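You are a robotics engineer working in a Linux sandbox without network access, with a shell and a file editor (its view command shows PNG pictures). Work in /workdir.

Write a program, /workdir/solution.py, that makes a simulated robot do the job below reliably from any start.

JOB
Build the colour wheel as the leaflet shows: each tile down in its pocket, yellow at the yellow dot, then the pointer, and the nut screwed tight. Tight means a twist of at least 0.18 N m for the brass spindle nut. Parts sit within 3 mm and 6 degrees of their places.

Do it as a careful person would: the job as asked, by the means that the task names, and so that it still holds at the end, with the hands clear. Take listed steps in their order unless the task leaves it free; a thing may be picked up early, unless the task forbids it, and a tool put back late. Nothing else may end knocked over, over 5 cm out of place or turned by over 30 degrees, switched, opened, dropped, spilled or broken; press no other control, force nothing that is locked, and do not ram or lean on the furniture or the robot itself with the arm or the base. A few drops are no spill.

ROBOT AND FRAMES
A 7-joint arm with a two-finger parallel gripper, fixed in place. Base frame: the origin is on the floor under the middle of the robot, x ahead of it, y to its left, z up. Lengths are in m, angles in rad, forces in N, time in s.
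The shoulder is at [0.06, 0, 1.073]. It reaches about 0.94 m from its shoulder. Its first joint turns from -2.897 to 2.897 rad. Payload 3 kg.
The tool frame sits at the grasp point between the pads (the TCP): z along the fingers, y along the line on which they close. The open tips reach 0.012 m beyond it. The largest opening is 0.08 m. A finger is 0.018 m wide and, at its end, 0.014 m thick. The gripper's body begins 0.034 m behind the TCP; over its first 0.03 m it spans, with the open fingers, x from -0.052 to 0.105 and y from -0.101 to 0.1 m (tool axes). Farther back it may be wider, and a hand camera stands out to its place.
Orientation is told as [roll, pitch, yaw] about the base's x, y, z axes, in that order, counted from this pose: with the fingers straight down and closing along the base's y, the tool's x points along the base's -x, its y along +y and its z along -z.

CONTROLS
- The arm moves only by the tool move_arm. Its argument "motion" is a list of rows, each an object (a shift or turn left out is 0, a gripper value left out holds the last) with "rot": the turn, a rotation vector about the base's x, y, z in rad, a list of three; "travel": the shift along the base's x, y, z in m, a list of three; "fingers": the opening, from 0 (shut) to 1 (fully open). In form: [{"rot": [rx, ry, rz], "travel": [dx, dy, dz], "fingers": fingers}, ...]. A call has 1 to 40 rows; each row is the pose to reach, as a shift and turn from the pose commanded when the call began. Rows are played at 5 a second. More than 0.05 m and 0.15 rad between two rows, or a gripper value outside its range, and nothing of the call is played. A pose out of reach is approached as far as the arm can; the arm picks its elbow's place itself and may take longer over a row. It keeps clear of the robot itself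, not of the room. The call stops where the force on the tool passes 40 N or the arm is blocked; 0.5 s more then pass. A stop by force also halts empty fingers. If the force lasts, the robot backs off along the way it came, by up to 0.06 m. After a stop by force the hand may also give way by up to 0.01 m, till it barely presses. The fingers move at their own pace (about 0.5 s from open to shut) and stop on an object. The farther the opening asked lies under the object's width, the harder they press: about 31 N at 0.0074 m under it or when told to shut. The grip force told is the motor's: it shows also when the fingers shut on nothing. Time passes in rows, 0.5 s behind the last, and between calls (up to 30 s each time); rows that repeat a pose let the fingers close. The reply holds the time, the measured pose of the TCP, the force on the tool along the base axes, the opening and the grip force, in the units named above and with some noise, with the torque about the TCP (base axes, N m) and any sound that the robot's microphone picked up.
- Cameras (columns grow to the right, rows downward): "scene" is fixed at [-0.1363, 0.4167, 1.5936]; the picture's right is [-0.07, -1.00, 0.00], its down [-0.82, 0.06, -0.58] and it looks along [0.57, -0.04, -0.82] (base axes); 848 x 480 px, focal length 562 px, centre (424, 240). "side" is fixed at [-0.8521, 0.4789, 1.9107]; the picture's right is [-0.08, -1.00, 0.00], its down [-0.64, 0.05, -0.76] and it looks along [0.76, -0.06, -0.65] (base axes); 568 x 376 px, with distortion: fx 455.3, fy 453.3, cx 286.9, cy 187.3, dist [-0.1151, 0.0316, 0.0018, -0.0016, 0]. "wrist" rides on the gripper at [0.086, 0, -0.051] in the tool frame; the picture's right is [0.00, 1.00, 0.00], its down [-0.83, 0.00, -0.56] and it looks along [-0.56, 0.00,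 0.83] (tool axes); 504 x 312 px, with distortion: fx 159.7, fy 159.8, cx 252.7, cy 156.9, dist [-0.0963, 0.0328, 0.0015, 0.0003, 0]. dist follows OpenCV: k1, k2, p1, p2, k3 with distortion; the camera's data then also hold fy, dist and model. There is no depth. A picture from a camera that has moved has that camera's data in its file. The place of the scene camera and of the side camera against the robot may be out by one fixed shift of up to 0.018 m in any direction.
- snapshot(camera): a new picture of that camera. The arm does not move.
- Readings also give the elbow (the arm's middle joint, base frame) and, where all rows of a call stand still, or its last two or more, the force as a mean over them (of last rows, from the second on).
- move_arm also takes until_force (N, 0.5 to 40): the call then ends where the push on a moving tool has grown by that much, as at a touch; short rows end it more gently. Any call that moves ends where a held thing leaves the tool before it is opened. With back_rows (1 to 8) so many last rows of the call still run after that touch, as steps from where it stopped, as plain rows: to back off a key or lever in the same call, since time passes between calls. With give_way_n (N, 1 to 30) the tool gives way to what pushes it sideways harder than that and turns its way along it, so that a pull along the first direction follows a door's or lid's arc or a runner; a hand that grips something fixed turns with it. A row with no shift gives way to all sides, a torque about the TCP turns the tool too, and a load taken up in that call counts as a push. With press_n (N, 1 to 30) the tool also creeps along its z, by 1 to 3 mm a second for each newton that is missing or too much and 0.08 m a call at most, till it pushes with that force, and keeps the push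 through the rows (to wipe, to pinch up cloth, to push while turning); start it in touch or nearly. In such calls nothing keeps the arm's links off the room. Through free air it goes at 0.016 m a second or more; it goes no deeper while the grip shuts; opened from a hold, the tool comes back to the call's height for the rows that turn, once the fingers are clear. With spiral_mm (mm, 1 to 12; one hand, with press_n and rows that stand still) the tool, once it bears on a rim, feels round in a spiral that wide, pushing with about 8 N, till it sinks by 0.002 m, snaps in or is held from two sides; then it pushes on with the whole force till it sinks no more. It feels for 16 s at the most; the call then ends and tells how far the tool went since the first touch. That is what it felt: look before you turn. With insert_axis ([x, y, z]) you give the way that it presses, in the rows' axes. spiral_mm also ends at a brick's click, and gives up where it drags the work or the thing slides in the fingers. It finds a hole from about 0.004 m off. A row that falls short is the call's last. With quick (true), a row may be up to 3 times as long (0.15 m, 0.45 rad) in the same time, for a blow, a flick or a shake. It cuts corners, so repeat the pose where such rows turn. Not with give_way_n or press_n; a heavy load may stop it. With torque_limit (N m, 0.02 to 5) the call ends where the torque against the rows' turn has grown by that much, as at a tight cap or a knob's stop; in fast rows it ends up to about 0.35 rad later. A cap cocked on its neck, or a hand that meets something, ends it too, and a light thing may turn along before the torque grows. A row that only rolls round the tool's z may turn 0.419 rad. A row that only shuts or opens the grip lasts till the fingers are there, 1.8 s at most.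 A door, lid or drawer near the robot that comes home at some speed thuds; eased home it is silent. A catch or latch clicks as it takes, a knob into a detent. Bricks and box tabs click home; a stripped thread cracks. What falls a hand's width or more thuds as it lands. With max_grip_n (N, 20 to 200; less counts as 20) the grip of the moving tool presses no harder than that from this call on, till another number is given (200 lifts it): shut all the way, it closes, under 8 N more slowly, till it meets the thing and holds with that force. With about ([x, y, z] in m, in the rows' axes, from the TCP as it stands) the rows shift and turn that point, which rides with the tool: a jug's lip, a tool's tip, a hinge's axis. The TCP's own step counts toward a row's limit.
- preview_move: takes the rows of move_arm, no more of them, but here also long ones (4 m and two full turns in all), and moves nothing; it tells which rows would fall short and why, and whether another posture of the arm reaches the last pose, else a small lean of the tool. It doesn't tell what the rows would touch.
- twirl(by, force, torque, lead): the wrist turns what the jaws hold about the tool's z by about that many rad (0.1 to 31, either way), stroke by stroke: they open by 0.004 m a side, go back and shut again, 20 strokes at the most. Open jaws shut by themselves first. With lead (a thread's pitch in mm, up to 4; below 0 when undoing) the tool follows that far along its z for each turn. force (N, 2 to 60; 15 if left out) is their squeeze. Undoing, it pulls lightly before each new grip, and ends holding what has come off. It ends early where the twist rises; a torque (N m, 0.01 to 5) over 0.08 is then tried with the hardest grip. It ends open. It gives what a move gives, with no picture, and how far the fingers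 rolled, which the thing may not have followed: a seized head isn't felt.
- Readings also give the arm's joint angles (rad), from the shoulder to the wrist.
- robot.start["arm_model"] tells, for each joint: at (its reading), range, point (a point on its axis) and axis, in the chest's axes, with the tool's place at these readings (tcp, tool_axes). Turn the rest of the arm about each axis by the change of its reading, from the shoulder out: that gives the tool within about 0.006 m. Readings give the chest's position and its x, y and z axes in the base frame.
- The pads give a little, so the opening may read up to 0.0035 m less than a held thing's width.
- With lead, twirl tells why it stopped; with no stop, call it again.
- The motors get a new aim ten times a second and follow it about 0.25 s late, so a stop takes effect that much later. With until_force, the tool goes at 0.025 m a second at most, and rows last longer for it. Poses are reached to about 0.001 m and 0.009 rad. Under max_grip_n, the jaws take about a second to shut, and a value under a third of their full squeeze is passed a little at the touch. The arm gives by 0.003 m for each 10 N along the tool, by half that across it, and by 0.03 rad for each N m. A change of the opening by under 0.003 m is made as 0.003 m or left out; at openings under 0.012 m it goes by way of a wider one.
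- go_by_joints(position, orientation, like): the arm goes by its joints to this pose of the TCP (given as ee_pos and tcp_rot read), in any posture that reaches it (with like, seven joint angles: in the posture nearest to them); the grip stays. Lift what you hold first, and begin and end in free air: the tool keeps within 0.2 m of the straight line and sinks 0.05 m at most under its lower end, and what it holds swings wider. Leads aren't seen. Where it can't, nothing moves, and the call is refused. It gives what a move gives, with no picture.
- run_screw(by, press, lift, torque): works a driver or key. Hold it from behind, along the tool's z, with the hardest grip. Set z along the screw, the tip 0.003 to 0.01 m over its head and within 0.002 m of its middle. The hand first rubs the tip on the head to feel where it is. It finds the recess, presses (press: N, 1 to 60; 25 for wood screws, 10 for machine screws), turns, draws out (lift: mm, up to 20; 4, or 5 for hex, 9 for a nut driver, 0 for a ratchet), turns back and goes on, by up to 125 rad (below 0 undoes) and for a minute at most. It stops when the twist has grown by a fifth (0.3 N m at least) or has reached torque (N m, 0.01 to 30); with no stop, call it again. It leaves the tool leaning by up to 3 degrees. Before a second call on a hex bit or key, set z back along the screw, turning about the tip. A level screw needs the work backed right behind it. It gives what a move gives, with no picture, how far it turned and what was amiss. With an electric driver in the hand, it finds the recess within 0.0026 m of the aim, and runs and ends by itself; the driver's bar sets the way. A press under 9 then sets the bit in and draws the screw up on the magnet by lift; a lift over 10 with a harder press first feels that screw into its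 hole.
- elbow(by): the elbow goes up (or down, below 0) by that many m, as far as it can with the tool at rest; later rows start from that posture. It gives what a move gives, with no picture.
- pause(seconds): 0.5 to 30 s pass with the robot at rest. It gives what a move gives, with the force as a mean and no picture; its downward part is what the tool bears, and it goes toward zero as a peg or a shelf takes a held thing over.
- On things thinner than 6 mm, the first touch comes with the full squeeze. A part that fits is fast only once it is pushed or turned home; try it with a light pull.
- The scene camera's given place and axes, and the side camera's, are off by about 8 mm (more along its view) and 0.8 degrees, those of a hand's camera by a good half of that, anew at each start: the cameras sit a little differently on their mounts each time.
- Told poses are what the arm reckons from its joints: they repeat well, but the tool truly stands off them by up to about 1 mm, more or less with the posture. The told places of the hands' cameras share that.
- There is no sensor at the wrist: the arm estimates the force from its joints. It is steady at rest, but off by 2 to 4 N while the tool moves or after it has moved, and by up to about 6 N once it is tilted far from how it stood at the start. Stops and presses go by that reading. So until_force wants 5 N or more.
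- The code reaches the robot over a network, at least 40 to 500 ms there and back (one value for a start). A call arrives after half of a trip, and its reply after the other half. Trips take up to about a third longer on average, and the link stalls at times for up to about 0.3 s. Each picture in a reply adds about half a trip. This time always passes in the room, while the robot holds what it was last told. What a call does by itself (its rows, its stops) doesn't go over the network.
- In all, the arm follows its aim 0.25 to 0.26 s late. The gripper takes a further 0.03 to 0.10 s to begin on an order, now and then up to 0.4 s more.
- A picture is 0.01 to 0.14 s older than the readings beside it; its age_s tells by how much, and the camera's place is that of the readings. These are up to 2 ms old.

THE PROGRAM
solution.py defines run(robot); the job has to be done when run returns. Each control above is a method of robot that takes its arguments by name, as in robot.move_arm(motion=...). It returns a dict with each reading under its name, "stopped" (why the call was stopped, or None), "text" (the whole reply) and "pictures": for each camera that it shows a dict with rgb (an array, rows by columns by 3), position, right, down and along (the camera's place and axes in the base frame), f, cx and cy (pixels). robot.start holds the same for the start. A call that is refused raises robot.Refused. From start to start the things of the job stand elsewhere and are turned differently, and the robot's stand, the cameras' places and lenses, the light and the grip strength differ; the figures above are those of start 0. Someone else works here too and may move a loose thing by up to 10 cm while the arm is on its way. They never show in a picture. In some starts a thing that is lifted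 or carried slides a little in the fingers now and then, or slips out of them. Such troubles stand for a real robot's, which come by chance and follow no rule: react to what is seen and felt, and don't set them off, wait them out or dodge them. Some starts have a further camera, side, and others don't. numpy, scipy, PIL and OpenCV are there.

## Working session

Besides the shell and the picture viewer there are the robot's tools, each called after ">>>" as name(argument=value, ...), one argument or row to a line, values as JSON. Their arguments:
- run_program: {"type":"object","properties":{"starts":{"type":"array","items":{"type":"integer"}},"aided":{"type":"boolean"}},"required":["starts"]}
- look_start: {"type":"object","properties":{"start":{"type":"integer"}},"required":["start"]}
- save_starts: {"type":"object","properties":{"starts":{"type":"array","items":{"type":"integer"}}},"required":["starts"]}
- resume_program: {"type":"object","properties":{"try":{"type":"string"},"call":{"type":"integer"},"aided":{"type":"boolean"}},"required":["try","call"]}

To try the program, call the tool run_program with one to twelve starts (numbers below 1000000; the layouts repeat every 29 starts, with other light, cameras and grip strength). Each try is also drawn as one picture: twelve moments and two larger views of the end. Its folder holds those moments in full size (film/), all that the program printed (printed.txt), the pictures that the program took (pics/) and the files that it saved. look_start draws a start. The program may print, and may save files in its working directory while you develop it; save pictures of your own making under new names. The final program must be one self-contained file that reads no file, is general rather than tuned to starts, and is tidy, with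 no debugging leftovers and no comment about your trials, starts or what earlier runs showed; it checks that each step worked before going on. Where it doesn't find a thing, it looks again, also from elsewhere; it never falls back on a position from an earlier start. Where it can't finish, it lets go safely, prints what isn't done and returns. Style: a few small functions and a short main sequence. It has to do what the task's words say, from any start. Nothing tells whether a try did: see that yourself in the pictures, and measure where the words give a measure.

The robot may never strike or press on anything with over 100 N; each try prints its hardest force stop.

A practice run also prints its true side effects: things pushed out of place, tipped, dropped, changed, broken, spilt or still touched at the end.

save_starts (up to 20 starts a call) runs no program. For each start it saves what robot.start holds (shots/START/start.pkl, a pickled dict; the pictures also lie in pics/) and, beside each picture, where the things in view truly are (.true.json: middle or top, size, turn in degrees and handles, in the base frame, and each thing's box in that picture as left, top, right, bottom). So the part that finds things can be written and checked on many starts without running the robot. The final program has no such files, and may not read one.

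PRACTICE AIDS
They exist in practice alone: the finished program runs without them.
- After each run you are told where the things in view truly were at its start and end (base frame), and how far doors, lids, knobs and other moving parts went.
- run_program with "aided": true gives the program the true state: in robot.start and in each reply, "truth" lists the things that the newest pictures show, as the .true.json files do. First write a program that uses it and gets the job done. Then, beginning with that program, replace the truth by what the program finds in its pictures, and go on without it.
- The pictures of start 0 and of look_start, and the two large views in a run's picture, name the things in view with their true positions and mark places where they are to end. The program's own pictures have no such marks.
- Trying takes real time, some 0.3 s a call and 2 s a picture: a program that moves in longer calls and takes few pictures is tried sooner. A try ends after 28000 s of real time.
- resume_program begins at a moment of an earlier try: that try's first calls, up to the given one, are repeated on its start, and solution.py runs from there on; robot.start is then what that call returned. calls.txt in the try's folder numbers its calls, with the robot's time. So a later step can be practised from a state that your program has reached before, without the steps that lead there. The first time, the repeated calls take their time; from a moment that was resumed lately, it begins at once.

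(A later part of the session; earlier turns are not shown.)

```bash
cd /workdir; cat src/f_work.py
```

```text
# ---------------------------------------------------------------- handling the parts

IN_HAND = [1.5 * MM, 0.6 * MM, 1.5 * MM, 0.001, 0.02, 0.08]  # the slack of a held part, in the tool frame
SEATED = [0.6 * MM, 0.6 * MM, 2 * MM, 0.04, 0.04, 0.03]
NUT_TORQUE, TIGHT = 0.31, 0.25  # N m: the twist that is aimed at, and the least reading that counts as tight
MAX_ATTEMPTS = 16


def is_home(bench, part, pose):
    miss, corners = inverse(bench.tray @ part.seat) @ pose, part.shape.corners()
    turn = wrap(heading(miss), 2 * np.pi / part.shape.symmetry)
    return (np.linalg.norm(miss[:3, 3]) < 2.3 * MM and (apply(miss, corners) - corners)[:, 2].max() < 3 * MM
            and (abs(turn) < 4 * DEG or part.shape.kind == "nut"))


def seen_home(bench, part, views):
    """Whether the pictures show a part down in its seat."""
    seat = bench.tray @ part.seat
    blockers = bench.blockers(seat, part) + [(TRAY_BODY, bench.tray)]
    pose, agreement = fit(part.shape, seat, views, SEATED, blockers=blockers)
    return (agreement > 0.6 and is_home(bench, part, pose)
            and (part.shape.kind not in POCKETS or colour_error(part, body_colour(views, part.shape, pose)) < 1))


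def search(arm, bench, part):
    """Looks for a lost part: closely round its last place, then over the whole bench."""
    if part.pose is not None:
        views = look_around(arm, bench, part.pose[:, 3])
        if distance(part.pose, bench.tray) < TRAY_RADIUS:
            track_tray(bench, views)
            if part.shape.kind != "nut" and seen_home(bench, part, views):
                return bench.seat(part)
        identify(bench, [views], part.pose, 0.14)
        if part.lost and (pose := find_askew(bench, part, views)) is not None:
            part.pose, part.lost = pose, False
    if part.lost:
        aside = (part.attempts % 3 - 1) * 0.15 * unit(np.cross(UP, bench.tray[:3, 3] - SHOULDER))
        take_stock(bench, survey(arm, bench, bench.tray[:3, 3] + aside))
    if part.lost:
        raise Trouble(f"the {part.name} was not found")


def confirm_place(arm, bench, part):
    """Measures the part under the hand again, since someone may have moved it."""
    expected, view = part.pose, arm.look()
    pose, agreement = refit(part.shape, expected, [view], LYING)
    part.lost = agreement < 0.75
    if part.lost:
        identify(bench, [[view]], expected, 0.14)
    if part.lost and agreement < 0.5:
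        raise Trouble(f"the {part.name} is no longer where it was")
    if part.pose is expected:
        part.pose, part.lost = pose, False
    turn = wrap(heading(part.pose) - heading(expected), 2 * np.pi / part.shape.symmetry)
    part.pose = part.pose @ frame(yaw=heading(expected) + turn - heading(part.pose))
    if distance(part.pose, expected) > 5 * MM or abs(turn) > 10 * DEG and part.shape.kind != "nut":
        raise Trouble(f"the {part.name} has moved")


def pick(arm, bench, part, grasp):
    travel(arm, bench, raised(stance_of(part.pose @ grasp.tool()), PICK_HOVER), grasp.opening())
    if bench.lies_flat(part):
        confirm_place(arm, bench, part)
    part.lost, part.seated = True, False
    part.tried.append(grasp.yaw)
    for height in (30 * MM, 0):
        stance = raised(stance_of(part.pose @ grasp.tool(), arm.aim[5]), height)
        arm.move(stance, until_force=TOUCH)
        if not arm.arrived(stance):
            raise Trouble(f"the hand met something on its way down to the {part.name}")
    arm.grip(0)
    least, most = grasp.widths()
    if not least < arm.opening < most:
        raise Trouble(f"the fingers shut to {arm.opening / MM:.1f} mm, which is not the {part.name}")
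    bench.held, bench.grip, part.lost = part, inverse(arm.tool) @ part.pose, False
    bench.grip[1, 3] = bench.jaws_middle + inverse(grasp.tool(shut=True))[1, 3]
    bench.grip_is_sure = bench.lies_flat(part) and grasp.pitch == 0 and arm.opening < part.shape.grip_width + 1.2 * MM
    arm.go(raised(arm.aim, PICK_HOVER), step=0.02)
    if arm.opening < least - 1 * MM:
        raise Trouble(f"the {part.name} did not come along")


def measure_grip(arm, bench, view):
    """Measures how the held part sits in the fingers, since it may have slid."""
    pose, agreement = refit(bench.held.shape, arm.tool @ bench.grip, [view], IN_HAND,
                            blockers=[(TRAY_BODY, bench.tray)], pivot=arm.tool)
    if agreement < 0.5:
        bench.grip_is_sure = False
        return
    bench.grip = inverse(arm.tool) @ pose
    if bench.grip_is_sure:
        bench.jaws_middle += 0.3 * (bench.grip[1, 3] - bench.jaws_middle)


def let_go(arm, bench):
    part, bench.held = bench.held, None
    part.pose, part.lost = arm.tool @ bench.grip, True
    arm.grip(arm.opening + RELEASE_GAP)
    arm.go(raised(arm.aim, PLACE_HOVER), step=0.02)


def put_down(arm, bench):
    """Lays the held part on a free spot of the bench, from where it can be taken afresh."""
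    part, grip, others = bench.held, release_grip(bench.held.shape, bench.grip), bench.others
    pose = free_spot(bench, part, grip, arm.tool, arm.opening)
    stance, is_flat = stance_of(pose @ inverse(grip)), grip is bench.grip
    bench.others = np.r_[others, [pose[:3, 3]]]  # if this fails, the spot will not be chosen again
    travel(arm, bench, raised(stance, PICK_HOVER))
    arm.go(raised(stance, 35 * MM), step=0.02)
    arm.move(raised(stance, -3 * MM), step=3 * MM, until_force=TOUCH)
    if arm.stance[2] > stance[2] + 18 * MM:
        raise Trouble(f"the spot for the {part.name} is not free")
    let_go(arm, bench)
    bench.others, part.pose, part.lost = others, pose, not is_flat


def make_room(arm, bench, part):
    """Puts aside a neighbour that keeps a part from being picked up."""
    def gap(other):
        return np.linalg.norm(apply(other.pose, other.shape.edges[:, :3])[:, :2] - part.pose[:2, 3], axis=1).min()

    for other in lying_over(bench, part) or sorted(bench.lying(part), key=gap)[:4]:
        if gap(other) < 70 * MM and not lying_over(bench, other) and (grasp := any_grasp(bench, other)):
            part.lost = True
            pick(arm, bench, other, grasp)
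            return put_down(arm, bench)
    raise Trouble(f"the {part.name} is out of reach")


def bring_to_seat(arm, bench):
    """Holds the part over its seat and returns the stance at which it would be home."""
    part = bench.held
    travel(arm, bench, raised(stance_of(bench.tray @ part.seat @ inverse(bench.grip)), PLACE_HOVER))
    view = arm.look()
    measure_grip(arm, bench, view)
    track_tray(bench, [view], [(part.shape, arm.tool @ bench.grip)])
    if not fits_to_seat(bench):
        raise Trouble(f"the {part.name} has shifted in the fingers")
    stance = stance_of(bench.tray @ part.seat @ inverse(bench.grip), arm.aim[5])
    arm.go(raised(stance, PLACE_HOVER - 3 * MM))
    return stance


def ease_in(arm, stance, mouth):
    """Lowers the held part into a fit that begins `mouth` above the stance, feeling for it where it catches."""
    arm.go(raised(stance, mouth + 4 * MM), step=0.02)
    stages = [(height, 1.2 * MM) for height in np.arange(mouth - 3 * MM, 1 * MM, -4 * MM)] + [(-1 * MM, 3.5 * MM)]
    for height, allowed in stages:
        arm.move(raised(stance, height), step=2 * MM)
        if arm.stance[2] - arm.aim[2] > allowed:
            arm.play([arm.aim] * 5, press_n=8, spiral_mm=3)
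            return


def insert(arm, bench):
    """Sets the held tile into its pocket, or the pointer onto the spindle."""
    part = bench.held
    mouth = TRAY_TOP - POCKET_FLOOR if part.shape.kind in POCKETS else SPINDLE_TOP - SPINDLE_SHOULDER
    ease_in(arm, bring_to_seat(arm, bench), mouth)
    let_go(arm, bench)
    views = [arm.look()]
    track_tray(bench, views)
    if not seen_home(bench, part, views):
        raise Trouble(f"the {part.name} does not seem to sit right")
    bench.seat(part)


def twist(arm):
    """Takes hold of the nut, tries to turn it on and returns the torque with which it resists."""
    loose = arm.opening
    arm.grip(0)
    before = arm.reading["torque"][2]
    stopped = arm.play(arm.aim - np.outer(np.arange(1, 21), 0.01 * np.eye(6)[5]), torque_limit=NUT_TORQUE)
    torque = NUT_TORQUE if stopped and "torque" in stopped else arm.reading["torque"][2] - before
    arm.grip(loose)
    return torque


def unscrew(arm, bench, nut, stance):
    """Takes a nut that has not gone home off the spindle again."""
    travel(arm, bench, raised(stance, PLACE_HOVER), nut.shape.grip_width + 16 * MM)
    arm.move(stance, until_force=TOUCH)
    if any(arm.twirl(-25) for _ in range(4)) and abs(arm.opening - nut.shape.grip_width) < 3 * MM:
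        bench.held, bench.grip_is_sure, nut.lost = nut, False, False


def screw_on(arm, bench):
    """Sets the held nut on the spindle and turns it till it is tight."""
    nut, stance = bench.held, bring_to_seat(arm, bench)
    ease_in(arm, raised(stance, THREAD_LENGTH), SPINDLE_TOP - nut.seat[2, 3] - THREAD_LENGTH)
    for _ in range(6):
        arm.twirl(25, torque=NUT_TORQUE)
        arm.move(raised(arm.aim, min(0, stance[2] + 3 * MM - arm.aim[2])), until_force=TOUCH)
        if tight := twist(arm) > TIGHT:
            break
    stance = arm.aim
    let_go(arm, bench)
    views = look_around(arm, bench, bench.tray[:, 3])
    track_tray(bench, views)
    if not (tight and seen_home(bench, nut, views)):
        unscrew(arm, bench, nut, stance)
        raise Trouble("the nut has not gone home")
    bench.seat(nut)


def advance(arm, bench, part):
    """Takes a part one stage further toward its seat, from wherever it is."""
    if part.lost:
        return search(arm, bench, part)
    if bench.held is None:
        grasp = bench.lies_flat(part) and direct_grasp(bench, part, part.pose) or any_grasp(bench, part)
        if grasp is None or lying_over(bench, part):
            return make_room(arm, bench, part)
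        pick(arm, bench, part, grasp)
    if not fits_to_seat(bench):
        put_down(arm, bench)
    elif part.shape.kind == "nut":
        screw_on(arm, bench)
    else:
        insert(arm, bench)


def recover(arm, bench):
    """Gets the hand clear after a stage that failed."""
    if bench.held is not None and arm.opening < bench.held.shape.grip_width - 3 * MM:
        bench.held.pose, bench.held.lost, bench.held = bench.under(arm.tool @ bench.grip), True, None
    if arm.aim[2] < bench.height + 0.12:
        if bench.held is None and arm.reading["finger_force"] > 5:
            arm.grip(arm.opening + RELEASE_GAP)
        arm.move(raised(arm.aim, bench.height + 0.125 - arm.aim[2]), step=0.02)


def next_part(bench):
    """The most pressing part that is not seated, or None. Strays come first, then the steps in their order."""
    def rank(part):
        if part.pose is None:
            return 2, part.step, np.inf
        is_stray = part.lost or not bench.lies_flat(part)
        urgency = 0 if part is bench.held else 1 if is_stray and part.attempts < 8 else 2
        return urgency, part.step, part.attempts // 4, not is_stray, radius(part.pose[:, 3])

    return min((part for part in bench.parts if not part.seated), key=rank, default=None)


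def inspect(arm, bench):
    """Looks the wheel over and marks what is not home after all."""
    views = look_around(arm, bench, bench.tray[:, 3])
    track_tray(bench, views)
    for part in bench.parts:
        if part.seated and not seen_home(bench, part, views):
            print(f"the {part.name} does not seem to sit right")
            part.seated, part.lost = False, True


def build(arm, bench, last_step):
    """Seats the parts up to a step of the leaflet."""
    while (part := next_part(bench)) and part.step <= last_step:
        if part.attempts >= MAX_ATTEMPTS:
            raise Trouble(f"the {part.name} could not be put in its place")
        part.attempts += 1
        try:
            advance(arm, bench, part)
        except Trouble as trouble:
            print(f"{trouble}; trying again")
            recover(arm, bench)


def withdraw(arm, bench):
    """Lays down what is still held and takes the hand clear."""
    try:
        if bench.held is not None:
            put_down(arm, bench)
        arm.go(raised(arm.aim, max(0, bench.height + 0.2 - arm.aim[2])))
    except Trouble as trouble:
        print(trouble)


def run(robot):
    arm, bench = Arm(robot), Bench()
    try:
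        explore(arm, bench)
        build(arm, bench, LAST_TILES)
        inspect(arm, bench)
        build(arm, bench, LAST_STEP)
    except Trouble as trouble:
        print(f"Stopping: {trouble}")
    withdraw(arm, bench)
    left = [part.name for part in bench.parts if not part.seated]
    print("Not done: " + ", ".join(left) if left else "The colour wheel is built and the nut is tight.")
```

```bash
cd /workdir; cat src/e_plan.py
```

```text
# ---------------------------------------------------------------- planning

PICK_HOVER, PLACE_HOVER = 60 * MM, 40 * MM
CARRY_HEIGHT = 40 * MM  # a part that slips out this low over the bench hardly ever tumbles
SHIFTS, PITCHES, MOST_LEAN = (0, -28 * MM, 28 * MM), np.arange(-35, 51, 5) * DEG, 60 * DEG
PLAY, RELEASE_GAP = 24 * MM, 10 * MM  # by how much the fingers open to take hold, and to let go


@dataclass
class Grasp:
    """How a part is taken by its knob, or what serves as one."""
    shape: Shape
    yaw: float  # of the tool against the part
    pitch: float  # the tool's lean about the closing line
    shift: float  # along that line
    play: float
    rise: float  # by how much the fingers hold higher than usual

    def widths(self):
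        """The least and the most to which the fingers should shut."""
        return self.shape.grip_width - 2 * MM, self.shape.grip_width + 6 * MM

    def opening(self):
        return min(MAX_OPENING, self.shape.grip_width + self.play + 1.6 * abs(self.shift))

    def tool(self, shut=False):
        """The tool in the part's frame. A leaning tool holds with the corners of its tips."""
        lean = np.sin(self.pitch)
        offset = frame(min(10 * MM * lean, 7.5 * MM), 0 if shut else self.shift,
                       self.shape.grip_height + self.rise + 3 * MM * abs(lean))
        return frame(yaw=self.yaw) @ offset @ frame(pitch=self.pitch) @ FINGERS_DOWN


class BodyGrasp(Grasp):
    """How an overturned part is taken by the sides of its body."""

    def sides(self):
        across = turned(self.shape.solids[0].outline, -self.yaw)[:, 1]
        return across.min(), across.max()

    def widths(self):
        return 20 * MM, np.ptp(self.sides()) + 3 * MM

    def opening(self):
        return np.ptp(self.sides()) + self.play

    def tool(self, shut=False):
        body = self.shape.solids[0]
        middle = frame(0, np.mean(self.sides()), (body.low + body.high) / 2, pitch=self.pitch)
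        return frame(yaw=self.yaw) @ middle @ FINGERS_DOWN @ frame(z=-self.rise)


def leeway(stance, obstacles, opening, load=None):
    """By how much the robot clears the berth of each obstacle point near it."""
    near = obstacles[np.linalg.norm(obstacles[:, :2] - stance[:2], axis=1) < 0.4]
    return np.r_[gaps(stance, near, opening, load) - near[:, 3], 1]


def hazard(bench, obstacles, stance, opening):
    """How cramped it is to come down to a stance; infinite where it cannot be done."""
    if not reachable(stance) or lowest(stance) < bench.height + 4 * MM:
        return np.inf
    room = np.min([leeway(raised(stance, by), obstacles, opening) for by in (0, PICK_HOVER / 2, PICK_HOVER)], 0)
    if room.min() <= 0:
        return np.inf
    pins = bench.pins[np.linalg.norm(bench.pins[:, :2] - stance[:2], axis=1) < 0.25]
    others = bench.others[np.linalg.norm(bench.others[:, :2] - stance[:2], axis=1) < 0.25]
    return (0.1 * np.exp(-gaps(stance, pins, opening) / (4 * MM)).sum()
            + 0.5 * np.log1p(np.exp(-gaps(stance, others, opening) / (12 * MM)).sum())
            + 1.5 * np.log1p(np.exp(-room / (5 * MM)).sum()))


def shuts_freely(bench, obstacles, stance, grasp):
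    """Whether the fingers stay over the bench and meet nothing else as they shut on a part."""
    fingers = apply(tool_pose(stance), box_corners(finger_boxes(grasp.opening())))
    sweep = np.arange(np.mean(grasp.widths()), grasp.opening(), 24 * MM)
    return fingers[:, 2].min() > bench.height + 1 * MM and all(leeway(stance, obstacles, w).min() > 0 for w in sweep)


def grasps(shape, pitches=(0,), shifts=SHIFTS, play=PLAY, rises=(0,), kind=Grasp):
    yaws = np.linspace(0, 2 * np.pi, 48 if any(pitches) else shape.flats or 36, endpoint=False)
    every = (kind(shape, *choice) for choice in itertools.product(yaws, pitches, shifts, [play], rises))
    return [grasp for grasp in every if grasp.opening() <= MAX_OPENING]


def pick_options(bench, part, pose, candidates, berth=BERTH):
    """The grasps by which a part at this pose can be picked up, each with its cost, the best first."""
    obstacles, options = bench.obstacles(part, berth), []
    for grasp in candidates:
        stance = stance_of(pose @ grasp.tool())
        cost = hazard(bench, obstacles, stance, grasp.opening())
        if np.isfinite(cost) and shuts_freely(bench, obstacles, stance, grasp):
            cost += 3 * np.exp(-links(tool_pose(stance))[2] / (10 * MM))
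            cost += max(2 * grasp.pitch, -5 * grasp.pitch, 8 * (grasp.pitch - 1))  # the camera sees best from above
            cost += 100 * abs(grasp.shift) + 400 * abs(grasp.rise) + 5 * abs(stance[3])
            cost += 4 * np.sin(part.shape.flats * grasp.yaw / 2) ** 2 * (type(grasp) is Grasp)
            cost += sum(1.5 * np.exp(-(wrap(grasp.yaw - yaw) / 0.4) ** 2) for yaw in part.tried)
            options.append((cost, grasp))
    return sorted(options, key=lambda option: option[0])


def direct_grasp(bench, part, pose):
    """The best upright grasp that takes a part from this pose to its seat, or None."""
    obstacles, best = bench.obstacles(part), (np.inf, None)
    for cost, grasp in pick_options(bench, part, pose, grasps(part.shape)):
        if cost < best[0]:
            start, end = (stance_of(p @ grasp.tool(shut=True)) for p in (pose, bench.tray @ part.seat))
            cost += hazard(bench, obstacles, end, part.shape.grip_width + RELEASE_GAP) + 0.3 * abs(end[5] - start[5])
            cost += 0.3 * abs(end[5] - bearing(end) - np.mean(WIND_RANGE))
            best = min(best, (cost, grasp), key=lambda option: option[0])
    return best[1]


def any_grasp(bench, part):
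    """The best grasp that only has to fetch a part from where it lies, or None."""
    shape, lean = part.shape, tilt(part.pose)
    if bench.lies_flat(part):
        tiers = [grasps(shape), grasps(shape, PITCHES)]
    else:
        pitches = lean + np.arange(-50, 31, 10) * DEG
        by_knob = pitches[(pitches > -35 * DEG) & (pitches < (90 if shape.kind in POCKETS else 50) * DEG)]
        by_body = pitches[(pitches > 70 * DEG) & (shape.kind != "pointer")]
        tiers = [grasps(shape, np.r_[by_knob, -by_knob[by_knob > 0].clip(0, 35 * DEG)], [0], play, rises)
                 + grasps(shape, by_body, [0], play, rises, BodyGrasp)
                 for play, rises in ((16 * MM, [0]), (8 * MM, [0, 5 * MM]))]
    for candidates, berth in [*((tier, BERTH) for tier in tiers), (tiers[-1], -4 * MM)]:
        if options := pick_options(bench, part, part.pose, candidates, berth):
            return options[0][1]


def lying_over(bench, part):
    """The parts that would be in the way if this one were lifted."""
    local = inverse(part.pose)
    below = apply(local, part.pose[:3, 3] - 10 * UP)
    return [other for other in bench.lying(part) if distance(other.pose, part.pose) < 0.1 and any(
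        solid.hides(apply(local @ other.pose @ frame(z=-6 * MM), other.shape.edges[:, :3]), below, -2 * MM).any()
        for solid in part.shape.solids)]


def fits_to_seat(bench):
    """Whether the held part can be seated as it is held."""
    part = bench.held
    stance = stance_of(bench.tray @ part.seat @ inverse(bench.grip))
    return (bench.grip_is_sure and abs(stance[3:5]).max() < 5 * DEG and reachable(stance)
            and leeway(stance, bench.obstacles(), part.shape.grip_width + RELEASE_GAP).min() > -1.5 * MM)


def release_grip(shape, grip):
    """The grip as if the part lay where it will when let go. An overturned one is stood up only so far that it falls upright."""
    excess = wrap(np.arctan2(grip[0, 2], -grip[2, 2]) - np.pi / 2) + np.pi / 2 - MOST_LEAN
    if excess < 0:
        return grip
    flat = frame(pitch=excess) @ grip
    hand = apply(inverse(flat), box_corners(HAND_BOXES)) - 10 * MM * UP
    return flat @ frame(z=np.r_[apply(inverse(flat) @ grip, shape.corners()), hand][:, 2].min())


def bench_spots(bench, spacing):
    """A grid of places on the bench, among the parts."""
    grid = square_grid(bench.under(bench.tray), 0.6, spacing).reshape(-1, 3)
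    return grid[Delaunay(bench.area).find_simplex(grid[:, :2]) >= 0]


def free_spot(bench, part, grip, tool, opening):
    """A pose on the bench where a part held in this grip can be put down, and from which it can be seated."""
    obstacles, size = bench.obstacles(part), np.hypot(*part.shape.corners()[:, :2].T).max()
    spots = bench_spots(bench, 20 * MM)
    spots = spots[cKDTree(np.r_[obstacles[:, :2], bench.others[:, :2]]).query(spots[:, :2])[0] > size + 12 * MM]
    spots = [s for s in spots if np.linalg.norm(s - bench.tray[:3, 3]) > TRAY_RADIUS and radius(s) < 0.77]
    for turn in (0, 0.4, -0.4, 0.8, -0.8, 1.6, -1.6, 2.4, -2.4, 3.1):
        for spot in sorted(spots, key=lambda s: np.linalg.norm(s - tool[:3, 3]))[:40]:
            pose = frame(*spot, yaw=heading(tool @ grip) + bearing(spot) - bearing(tool[:, 3]) + turn)
            stance = stance_of(pose @ inverse(grip))
            if hazard(bench, obstacles, stance, opening + RELEASE_GAP) < 4 and direct_grasp(bench, part, pose):
                return pose
    raise Trouble(f"there is no free spot for the {part.name}")


def routes(bench, start, goal):
    """Ways between two stances, the low and short ones first. Those with a stop turn the hand there."""
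    stops = [] if bench.tray is None else sorted(
        bench_spots(bench, 50 * MM)[:, :2], key=lambda s: np.linalg.norm(s - start[:2]) + np.linalg.norm(s - goal[:2]))
    for z in sorted({max(start[2], goal[2], bench.height + h) for h in (0.088, 0.13, 0.2, SURVEY_HEIGHT)}):
        up, over = raised(start, z - start[2]), raised(goal, z - goal[2])
        yield [start, up, over, goal]
        for stop in stops:
            yield [start, up, np.r_[stop, up[2:]], np.r_[stop, over[2:]], over, goal]


def sagging(bench, start, goal, obstacles, opening):
    """The path between two stances, lowered where there is room so that the held part would not fall far."""
    obstacles = np.r_[obstacles, np.c_[bench.others, np.full(len(bench.others), BERTH)]]
    path, load = between(start, goal, 24 * MM), (bench.held.shape, bench.grip)

    def room(stance):
        height = apply(tool_pose(stance) @ bench.grip, bench.held.shape.corners())[:, 2].min() - bench.height
        sags = np.linspace(0, max(0, height - CARRY_HEIGHT), 1 + int(height / (12 * MM)))
        clear = itertools.takewhile(lambda s: leeway(raised(stance, -s), obstacles, opening, load).min() > 7 * MM, sags)
        return max(clear, default=0)

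    halves = [room(stance) for stance in np.linspace(start, goal, 2 * len(path) + 1)[1:]]
    sags = np.array([0, *(min(halves[2 * i:2 * i + 3]) for i in range(len(path) - 1)), 0])
    ramps = 25 * MM * abs(np.subtract.outer(np.arange(len(sags)), np.arange(len(sags))))
    return path - np.outer((sags + ramps).min(1)[1:], np.eye(6)[2])


def travel(arm, bench, goal, opening=None):
    """Brings the tool to a stance by a way that is clear. Only near its ends may the way be cramped."""
    pins = [np.c_[bench.pins - drop * UP, np.full(len(bench.pins), 1 * MM)] for drop in (0, 15 * MM, 30 * MM)]
    obstacles, width = np.vstack([bench.obstacles(), *pins]), max(arm.opening, opening or 0)
    load = bench.held and (bench.held.shape, bench.grip)
    ends = [(s[:2], leeway(s, obstacles, width, load).min() - 1 * MM) for s in (arm.aim, goal)]

    def is_clear(stance, widening):
        needed = min(7 * MM, *(room + widening * np.linalg.norm(stance[:2] - end) for end, room in ends))
        return links(tool_pose(stance))[2] > 0 and leeway(stance, obstacles, width, load).min() > needed

    for widening, route in itertools.product((0.2, 0.02), routes(bench, arm.aim, goal)):
        stops = [s for s, later in zip(route[1:], route[2:])
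                 if min(abs(s - later).max(), abs(s - arm.aim).max()) > 4 * MM] + [goal]
        stances = np.vstack([between(a, b, 12 * MM) for a, b in zip([arm.aim] + stops, stops)])
        if all(is_clear(stance, widening) for stance in [*stances[::5], *stances]):
            for stance in stops:
                is_carry = load and np.linalg.norm(stance[:2] - arm.aim[:2]) > 60 * MM
                arm.go(stance, opening, path=sagging(bench, arm.aim, stance, obstacles, width) if is_carry else None)
            return
    raise Trouble("there is no clear way for the arm")
```

```bash
cd /workdir; cat src/a_geometry.py src/c_arm.py
```

```text
"""Builds the colour wheel: kites, triangles, ring tiles, then the pointer and the nut.

Things are found by matching their outlines in the pictures and are then measured by fitting
their edges. Poses are 4x4 matrices. A stance is the tool's [x, y, z, roll, pitch, yaw], with
the yaw unwrapped so that it also tells how far the wrist is wound.
"""
import itertools
from dataclasses import dataclass, field

import cv2
import numpy as np
from scipy.ndimage import binary_erosion, gaussian_filter, label
from scipy.optimize import linear_sum_assignment
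from scipy.spatial import Delaunay, cKDTree
from scipy.spatial.transform import Rotation

MM = 0.001
DEG = np.pi / 180
UP = np.array([0.0, 0.0, 1.0])
BENCH_HEIGHT = 0.74  # a first guess only: the hand camera measures it


class Trouble(Exception):
    """A step did not work out."""


# ---------------------------------------------------------------- geometry

def frame(x=0.0, y=0.0, z=0.0, roll=0.0, pitch=0.0, yaw=0.0):
    pose = np.eye(4)
    pose[:3, :3] = Rotation.from_euler("xyz", [roll, pitch, yaw]).as_matrix()
    pose[:3, 3] = x, y, z
    return pose


def apply(pose, points):
    return points @ pose[:3, :3].T + pose[:3, 3]


def inverse(pose):
    return np.linalg.inv(pose)


def heading(pose):
    return np.arctan2(pose[1, 0], pose[0, 0])


def tilt(pose):
    return np.arccos(np.clip(pose[2, 2], -1, 1))


def wrap(angle, period=2 * np.pi):
    return (angle + period / 2) % period - period / 2


def distance(a, b):
    """The horizontal distance between two poses."""
    return np.linalg.norm(a[:2, 3] - b[:2, 3])


def unit(vectors):
    return vectors / (np.linalg.norm(vectors, axis=-1, keepdims=True) + 1e-12)


def turned(outline, angle):
    return outline @ frame(yaw=angle)[:2, :2].T


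def polygon(radius, sides=24, phase=0.0):
    angles = phase + np.arange(sides) * 2 * np.pi / sides
    return radius * np.c_[np.cos(angles), np.sin(angles)]


def mirrored(*corners_mm):
    """The anticlockwise outline whose left half has these corners."""
    half = np.array(corners_mm, float) * MM
    return np.r_[half * [1, -1], half[::-1][half[::-1, 1] > 0]]


def side_lines(outline):
    """Outward normals and offsets of the sides of an anticlockwise outline."""
    along = np.roll(outline, -1, 0) - outline
    normals = unit(np.c_[along[:, 1], -along[:, 0]])
    return normals, (normals * outline).sum(1)


def inset(outline, margin):
    normals, offsets = side_lines(outline)
    return np.array([np.linalg.solve(normals[[i - 1, i]], offsets[[i - 1, i]] - margin)
                     for i in range(len(outline))])


def rim(outline, z, rise=0.0, wall=False, spacing=2 * MM):
    """Edge samples round an outline: rows of point, face normal, face height and wall flag.

    The face runs `rise` up from the edge. A wall is a pocket's side: it looks inward and is dark.
    """
    rows = []
    for start, end, normal in zip(outline, np.roll(outline, -1, 0), side_lines(outline)[0]):
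        count = max(1, int(np.linalg.norm(end - start) / spacing) - 1)
        for share in np.arange(1, count + 1) / (count + 1):
            rows.append([*(start + share * (end - start)), z, *(-normal if wall else normal), 0, rise, wall])
    return np.array(rows)


class Prism:
    """An upright convex solid."""

    def __init__(self, outline, low, high):
        self.outline, self.low, self.high = outline, low, high
        normals, offsets = side_lines(outline)
        self.normals = np.r_[np.c_[normals, np.zeros(len(outline))], [UP, -UP]]
        self.offsets = np.r_[offsets, high, -low]
        self.corners = np.array([[x, y, z] for x, y in outline for z in (low, high)])

    def edges(self):
        height = self.high - self.low
        return np.r_[rim(self.outline, self.high, -height), rim(self.outline, self.low, height)]

    def hides(self, points, eye, margin=-0.05 * MM):
        """Which lines of sight from the points to the eye pass through the solid."""
        room = self.offsets + margin - points @ self.normals.T
        rate = (eye - points) @ self.normals.T + 1e-12
        enter = np.where(rate < 0, room / rate, 0).max(1)
        leave = np.where(rate > 0, room / rate, 1).min(1)
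        return np.maximum(enter, 0) < leave


# ---------------------------------------------------------------- the kit

TILE_TOP, KNOB_TOP, TILE_PLAY = 12 * MM, 27.8 * MM, 0.7 * MM
TRAY_RADIUS, TRAY_TOP, POCKET_FLOOR = 120.7 * MM, 29.2 * MM, 22.2 * MM
SPINDLE_SHOULDER, SPINDLE_TOP = 53.6 * MM, 81 * MM
HUB_TOP, NUT_TOP, THREAD_LENGTH, THREAD_PITCH_MM = 16.6 * MM, 15.6 * MM, 7.3 * MM, 1.25

# Each pocket as it lies along the tray's x axis, and how far out its tile's knob stands.
POCKETS = {"kite": (mirrored((9.4, 13.4), (18.3, 28.8), (62.6, 3.2)), 30.3 * MM),
           "triangle": (mirrored((36.9, 45.6), (43.0, 45.6), (69.4, 0)), 48.5 * MM),
           "ring": (mirrored((72.4, 17.9), (109.0, 27.7), (112.1, 9.7)), 93.3 * MM)}

# Colour: its hue, and its place on the wheel in degrees anticlockwise from the yellow dot.
COLOURS = {"yellow": (56, 0), "lime": (81, 30), "green": (131, 60), "teal": (181, 90),
           "blue": (216, 120), "indigo": (243, 150), "violet": (277, 180), "magenta": (326, 210),
           "red": (359, 240), "vermilion": (8, 270), "orange": (22, 300), "amber": (38, 330)}
BRASS_HUE, WOOD_HUE = 40, 35
PRIMARIES, SECONDARIES = ("yellow", "red", "blue"), ("orange", "violet", "green")
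TERTIARIES = ("amber", "vermilion", "magenta", "indigo", "teal", "lime")


@dataclass(eq=False)
class Shape:
    """A kind of thing, with its origin on the bench under its knob or hole."""
    kind: str
    solids: list
    edges: np.ndarray
    key: np.ndarray  # the edge samples at one height by which it is recognised from above
    symmetry: int = 1
    flats: int = 0  # the faces of what the fingers hold; 0 if that is round
    grip_width: float = 0.0
    grip_height: float = KNOB_TOP

    def corners(self):
        return np.vstack([solid.corners for solid in self.solids])


def tile_shape(kind, square_knob=False):
    pocket, knob_radius = POCKETS[kind]
    body = Prism(inset(pocket, TILE_PLAY) - [knob_radius, 0], 1.7 * MM, TILE_TOP)
    knob = Prism(polygon(8.4 * MM, 4, 45 * DEG) if square_knob else polygon(6.7 * MM, 16), TILE_TOP, KNOB_TOP)
    return Shape(kind, [body, knob], np.r_[body.edges(), knob.edges()], rim(body.outline, TILE_TOP),
                 flats=4 if square_knob else 0, grip_width=(11.4 if square_knob else 12.7) * MM,
                 grip_height=(29 if kind == "kite" else 27) * MM)  # over a kite the hand has to clear the spindle


def pointer_shape():
    hub = Prism(polygon(10.9 * MM), 0, HUB_TOP)
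    arm = mirrored((9.5, 5.9), (40, 5.9), (54.6, 0))
    arms = [Prism(turned(arm, k * 120 * DEG), 0.8 * MM, 3 * MM) for k in range(3)]
    key = np.vstack([rim(a.outline, a.high) for a in arms])
    key = key[np.hypot(key[:, 0], key[:, 1]) > 14 * MM]
    edges = np.vstack([hub.edges(), key, rim(polygon(4.3 * MM, 12), HUB_TOP)])
    return Shape("pointer", [hub, *arms], edges, key, 3, 0, 20.5 * MM, 18 * MM)


def nut_shape():
    body = Prism(polygon(15.05 * MM, 12, 15 * DEG), 4.7 * MM, NUT_TOP)
    hole = rim(polygon(4.1 * MM, 12), NUT_TOP)
    return Shape("nut", [body], np.r_[body.edges(), hole], np.r_[rim(body.outline, NUT_TOP), hole],
                 12, 12, 28.4 * MM, 17 * MM)


def tray_shape(open_pockets):
    """The tray with the walls of the given pockets, each a kind and an angle."""
    depth, outer = TRAY_TOP - POCKET_FLOOR, rim(polygon(TRAY_RADIUS, 120), TRAY_TOP, spacing=4 * MM)
    edges = [outer]
    for kind, angle in open_pockets:
        outline = turned(POCKETS[kind][0], angle)
        edges += [rim(outline, TRAY_TOP, -depth, True, 4 * MM), rim(outline, POCKET_FLOOR, depth, True, 4 * MM)]
    edges = np.vstack(edges)
    spindle = [Prism(polygon(6.5 * MM, 12), TRAY_TOP, SPINDLE_SHOULDER),
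               Prism(polygon(4 * MM, 12), SPINDLE_SHOULDER, SPINDLE_TOP)]
    return Shape("tray", spindle, edges, edges[edges[:, 2] == TRAY_TOP], 3)


@dataclass(eq=False)
class Part:
    name: str
    shape: Shape
    seat: np.ndarray  # where it belongs, in the tray's frame
    step: int  # the step of the leaflet that adds it
    hue: float = None
    pose: np.ndarray = None  # where it was last seen or felt
    lost: bool = True  # whether it has to be looked for
    seated: bool = False
    attempts: int = 0
    tried: list = field(default_factory=list)  # the yaws of the grasps that were tried on it


LAST_TILES, LAST_STEP = 3, 5


def parts_list():
    """All parts, in the leaflet's order."""
    groups = [("kite", PRIMARIES), ("triangle", SECONDARIES),
              ("ring", PRIMARIES + SECONDARIES), ("ring", TERTIARIES)]
    parts = []
    for step, (kind, colours) in enumerate(groups):
        shape = tile_shape(kind, colours == TERTIARIES)
        for colour in colours:
            hue, angle = COLOURS[colour]
            seat = frame(yaw=angle * DEG) @ frame(POCKETS[kind][1], 0, POCKET_FLOOR)
            parts.append(Part(f"{colour} {kind} tile", shape, seat, step, hue))
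    return parts + [Part("pointer", pointer_shape(), frame(z=SPINDLE_SHOULDER), 4),
                    Part("nut", nut_shape(), frame(z=SPINDLE_SHOULDER + HUB_TOP), 5, BRASS_HUE)]



# ---------------------------------------------------------------- the arm

SHOULDER = np.array([0.06, 0.0, 1.073])
UPPER_ARM, FOREARM, FOREARM_BEND, WRIST_OFFSET, TOOL_LENGTH = 0.3266, 0.3928, 12.1 * DEG, 0.088, 0.207
FINGERS_DOWN = np.diag([-1.0, 1.0, -1.0, 1.0])
MAX_OPENING = 0.08
WIND_RANGE = (-1.65, 3.3)  # the tool's yaw less the arm's bearing that the last joint allows
TOUCH = 8  # N

# Boxes round the robot, each as its lowest and highest corner in mm.
HAND_BOXES = [((-22, -102, -100), (22, 102, -34)), ((-32, -102, -100), (32, 102, -55)),
              ((-52, -15, -90), (0, 15, -50)), ((0, -15, -100), (105, 15, -45)), ((-45, -90, -160), (45, 45, -100))]
WRIST_BOXES = [((-48, -46, -52), (132, 46, 82))]
FOREARM_BOXES = [((-330, -56, -55), (0, 130, 55)), ((0, 0, -45), (50, 130, 45))]


def tool_pose(stance):
    return frame(*stance) @ FINGERS_DOWN


def bearing(point):
    return np.arctan2(point[1] - SHOULDER[1], point[0] - SHOULDER[0])


def radius(point):
    return np.linalg.norm(point[:2] - SHOULDER[:2])


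def polar_stance(angle, distance_out, z, pitch, wind):
    return np.r_[SHOULDER[:2] + distance_out * np.array([np.cos(angle), np.sin(angle)]), z, 0, pitch, angle + wind]


def stance_of(tool, near_yaw=None):
    """The stance of a tool pose, wound as near to the given yaw as can be, or else within the wrist's range."""
    stance = np.r_[tool[:3, 3], Rotation.from_matrix((tool @ FINGERS_DOWN)[:3, :3]).as_euler("xyz")]
    near_yaw = bearing(stance) + np.mean(WIND_RANGE) if near_yaw is None else near_yaw
    stance[5] = near_yaw + wrap(stance[5] - near_yaw)
    return stance


def raised(stance, by):
    return stance + by * np.eye(6)[2]


def between(start, goal, step):
    """Evenly spaced stances after the start, up to the goal."""
    count = int(max(np.linalg.norm(goal[:3] - start[:3]) / step, abs(goal[3:] - start[3:]).sum() / 0.14)) + 1
    return np.linspace(start, goal, count + 1)[1:]


def links(tool):
    """The frames of the wrist and the forearm with the elbow up, and the reach that is left."""
    along, flange = tool[:3, 2], tool[:3, 3] - TOOL_LENGTH * tool[:3, 2]
    left = unit(np.cross(UP, flange - SHOULDER))
    hinge = unit(left - along * (left @ along))
    for _ in range(3):
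        centre = flange - WRIST_OFFSET * np.cross(along, hinge)
        stretch = np.linalg.norm(centre - SHOULDER)
        dip = np.arccos(min(1, (stretch ** 2 + FOREARM ** 2 - UPPER_ARM ** 2) / (2 * stretch * FOREARM)))
        forearm = Rotation.from_rotvec(left * (dip + FOREARM_BEND)).apply((centre - SHOULDER) / stretch)
        across = np.cross(forearm, along)
        hinge = unit(np.copysign(1, across @ left) * across + 0.2 * (left - along * (left @ along)))
    frames = [np.r_[np.c_[x, hinge, np.cross(x, hinge), centre], [[0, 0, 0, 1]]]
              for x in (np.cross(along, hinge), unit(forearm - hinge * (forearm @ hinge)))]
    return *frames, UPPER_ARM + FOREARM - stretch


def finger_boxes(opening):
    inner = opening / 2 / MM
    for half, thickness, back, tip in ((9, 16, -8, 12), (11, 28, -34, -8)):
        yield (-half, inner, back), (half, inner + thickness, tip)
        yield (-half, -inner - thickness, back), (half, -inner, tip)


def robot_boxes(stance, opening=None):
    """The frames of the hand, the wrist and the forearm, each with its boxes. The fingers count if they have an opening."""
    tool = tool_pose(stance)
    fingers = [] if opening is None else list(finger_boxes(opening))
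    return zip((tool, *links(tool)[:2]), (HAND_BOXES + fingers, WRIST_BOXES, FOREARM_BOXES))


def box_corners(boxes):
    return np.array([corner for box in boxes for corner in itertools.product(*zip(*box))]) * MM


def gaps(stance, points, opening, load=None):
    """How far each point is from the robot and from its load, which is a shape and its pose in the tool frame."""
    nearest = np.full(len(points), np.inf)
    for pose, boxes in robot_boxes(stance, opening):
        local = pose[:3, :3].T @ (points[:, :3] - pose[:3, 3]).T / MM
        for low, high in np.array(boxes)[..., None]:
            nearest = np.minimum(nearest, ((local - np.clip(local, low, high)) ** 2).sum(0))
    nearest = np.sqrt(nearest) * MM
    for solid in load[0].solids if load else ():
        local = apply(inverse(tool_pose(stance) @ load[1]), points[:, :3])
        nearest = np.minimum(nearest, (local @ solid.normals.T - solid.offsets).max(1))
    return nearest


def lowest(stance):
    """The height of the robot's lowest corner, the fingers aside."""
    return min(apply(pose, box_corners(boxes))[:, 2].min() for pose, boxes in robot_boxes(stance))


def reachable(stance):
    wind = stance[5] - bearing(stance)
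    margin = 0.8 * abs(np.sin(stance[4]) * np.sin(wind))  # a sideways lean turns the last joint too
    return WIND_RANGE[0] + margin < wind < WIND_RANGE[1] - margin and links(tool_pose(stance))[2] > 4 * MM


class Arm:
    """Keeps the last reading and the last commanded stance."""

    def __init__(self, robot):
        self.robot, self.reading, self.mount = robot, robot.start, np.eye(4)
        self.aim = self.wound_stance()

    def wound_stance(self):
        """The measured stance, with the wrist's winding read from the last joint."""
        return stance_of(self.tool, bearing(self.reading["ee_pos"]) - self.reading["joint angles"][6])

    @property
    def tool(self):
        return tool_pose([*self.reading["ee_pos"], *self.reading["tcp_rot"]])

    @property
    def stance(self):
        return stance_of(self.tool, self.aim[5])

    @property
    def opening(self):
        return self.reading["width"]

    def call(self, control, **arguments):
        try:
            self.reading = getattr(self.robot, control)(**arguments)
        except self.robot.Refused as refusal:
            raise Trouble(f"{control} was refused ({refusal})") from refusal

    def play(self, stances, opening=None, **options):
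        """Plays stances as the rows of one call. Returns why it was stopped, if it was."""
        rows, start = [], frame(*self.aim)
        for stance in stances:
            turn = Rotation.from_matrix((frame(*stance) @ inverse(start))[:3, :3]).as_rotvec()
            rows.append({"travel": (stance[:3] - self.aim[:3]).tolist(), "rot": turn.tolist()})
            if opening is not None:
                rows[-1]["fingers"] = float(np.clip(opening / MAX_OPENING, 0, 1))
        self.call("move_arm", motion=rows, **options)
        self.aim = stances[-1].copy()
        stopped = self.reading["stopped"]
        if stopped and "row's line" in stopped:
            way = unit(self.aim[:3] - start[:3, 3])
            self.aim[:3] += way * (way @ (self.stance - self.aim)[:3])
        elif stopped or "press_n" in options:
            self.aim = self.stance
        return stopped

    def move(self, goal, opening=None, step=0.04, path=None, **options):
        """Goes to a stance, straight or by a path. Returns why it was stopped, if it was."""
        path = between(self.aim, goal, step) if path is None else path
        for leg in np.array_split(path, (len(path) + 19) // 20):
            if self.play(leg, opening, **options):
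                return self.reading["stopped"]

    def go(self, goal, opening=None, step=0.04, path=None):
        """Moves through free air and makes sure that the tool arrives."""
        stopped = self.move(goal, opening, step, path)
        is_free = not stopped and np.linalg.norm(self.reading["force"]) < TOUCH
        if is_free and (self.elbow_swing() > 0.08 or not self.arrived(goal)):
            self.call("elbow", by=0.1)
            self.aim = self.stance
            stopped = self.move(goal, opening, step)
        if stopped or not self.arrived(goal):
            self.aim = self.stance
            raise Trouble(f"the arm did not get there ({stopped or 'out of reach'})")

    def elbow_swing(self):
        """How far the elbow has strayed from the upright plane through the shoulder and the wrist."""
        return abs(unit(np.cross(UP, links(self.tool)[0][:3, 3] - SHOULDER)) @ (self.reading["elbow"] - SHOULDER))

    def arrived(self, goal):
        miss = abs(self.stance - goal)
        return miss[:3].max() < 4 * MM and miss[3:].max() < 0.04

    def grip(self, opening):
        self.play([self.aim], opening)

    def twirl(self, by, **options):
        """Turns the nut, clockwise above 0. Returns why it was stopped, if it was."""
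        self.call("twirl", by=by, lead=float(np.copysign(THREAD_PITCH_MM, by)), **options)
        self.aim = self.wound_stance()
        return self.reading["stopped"]

    def look(self):
        return View(self.robot.snapshot(camera="wrist")["pictures"]["wrist"], self.mount, self.tool, self.opening)
```

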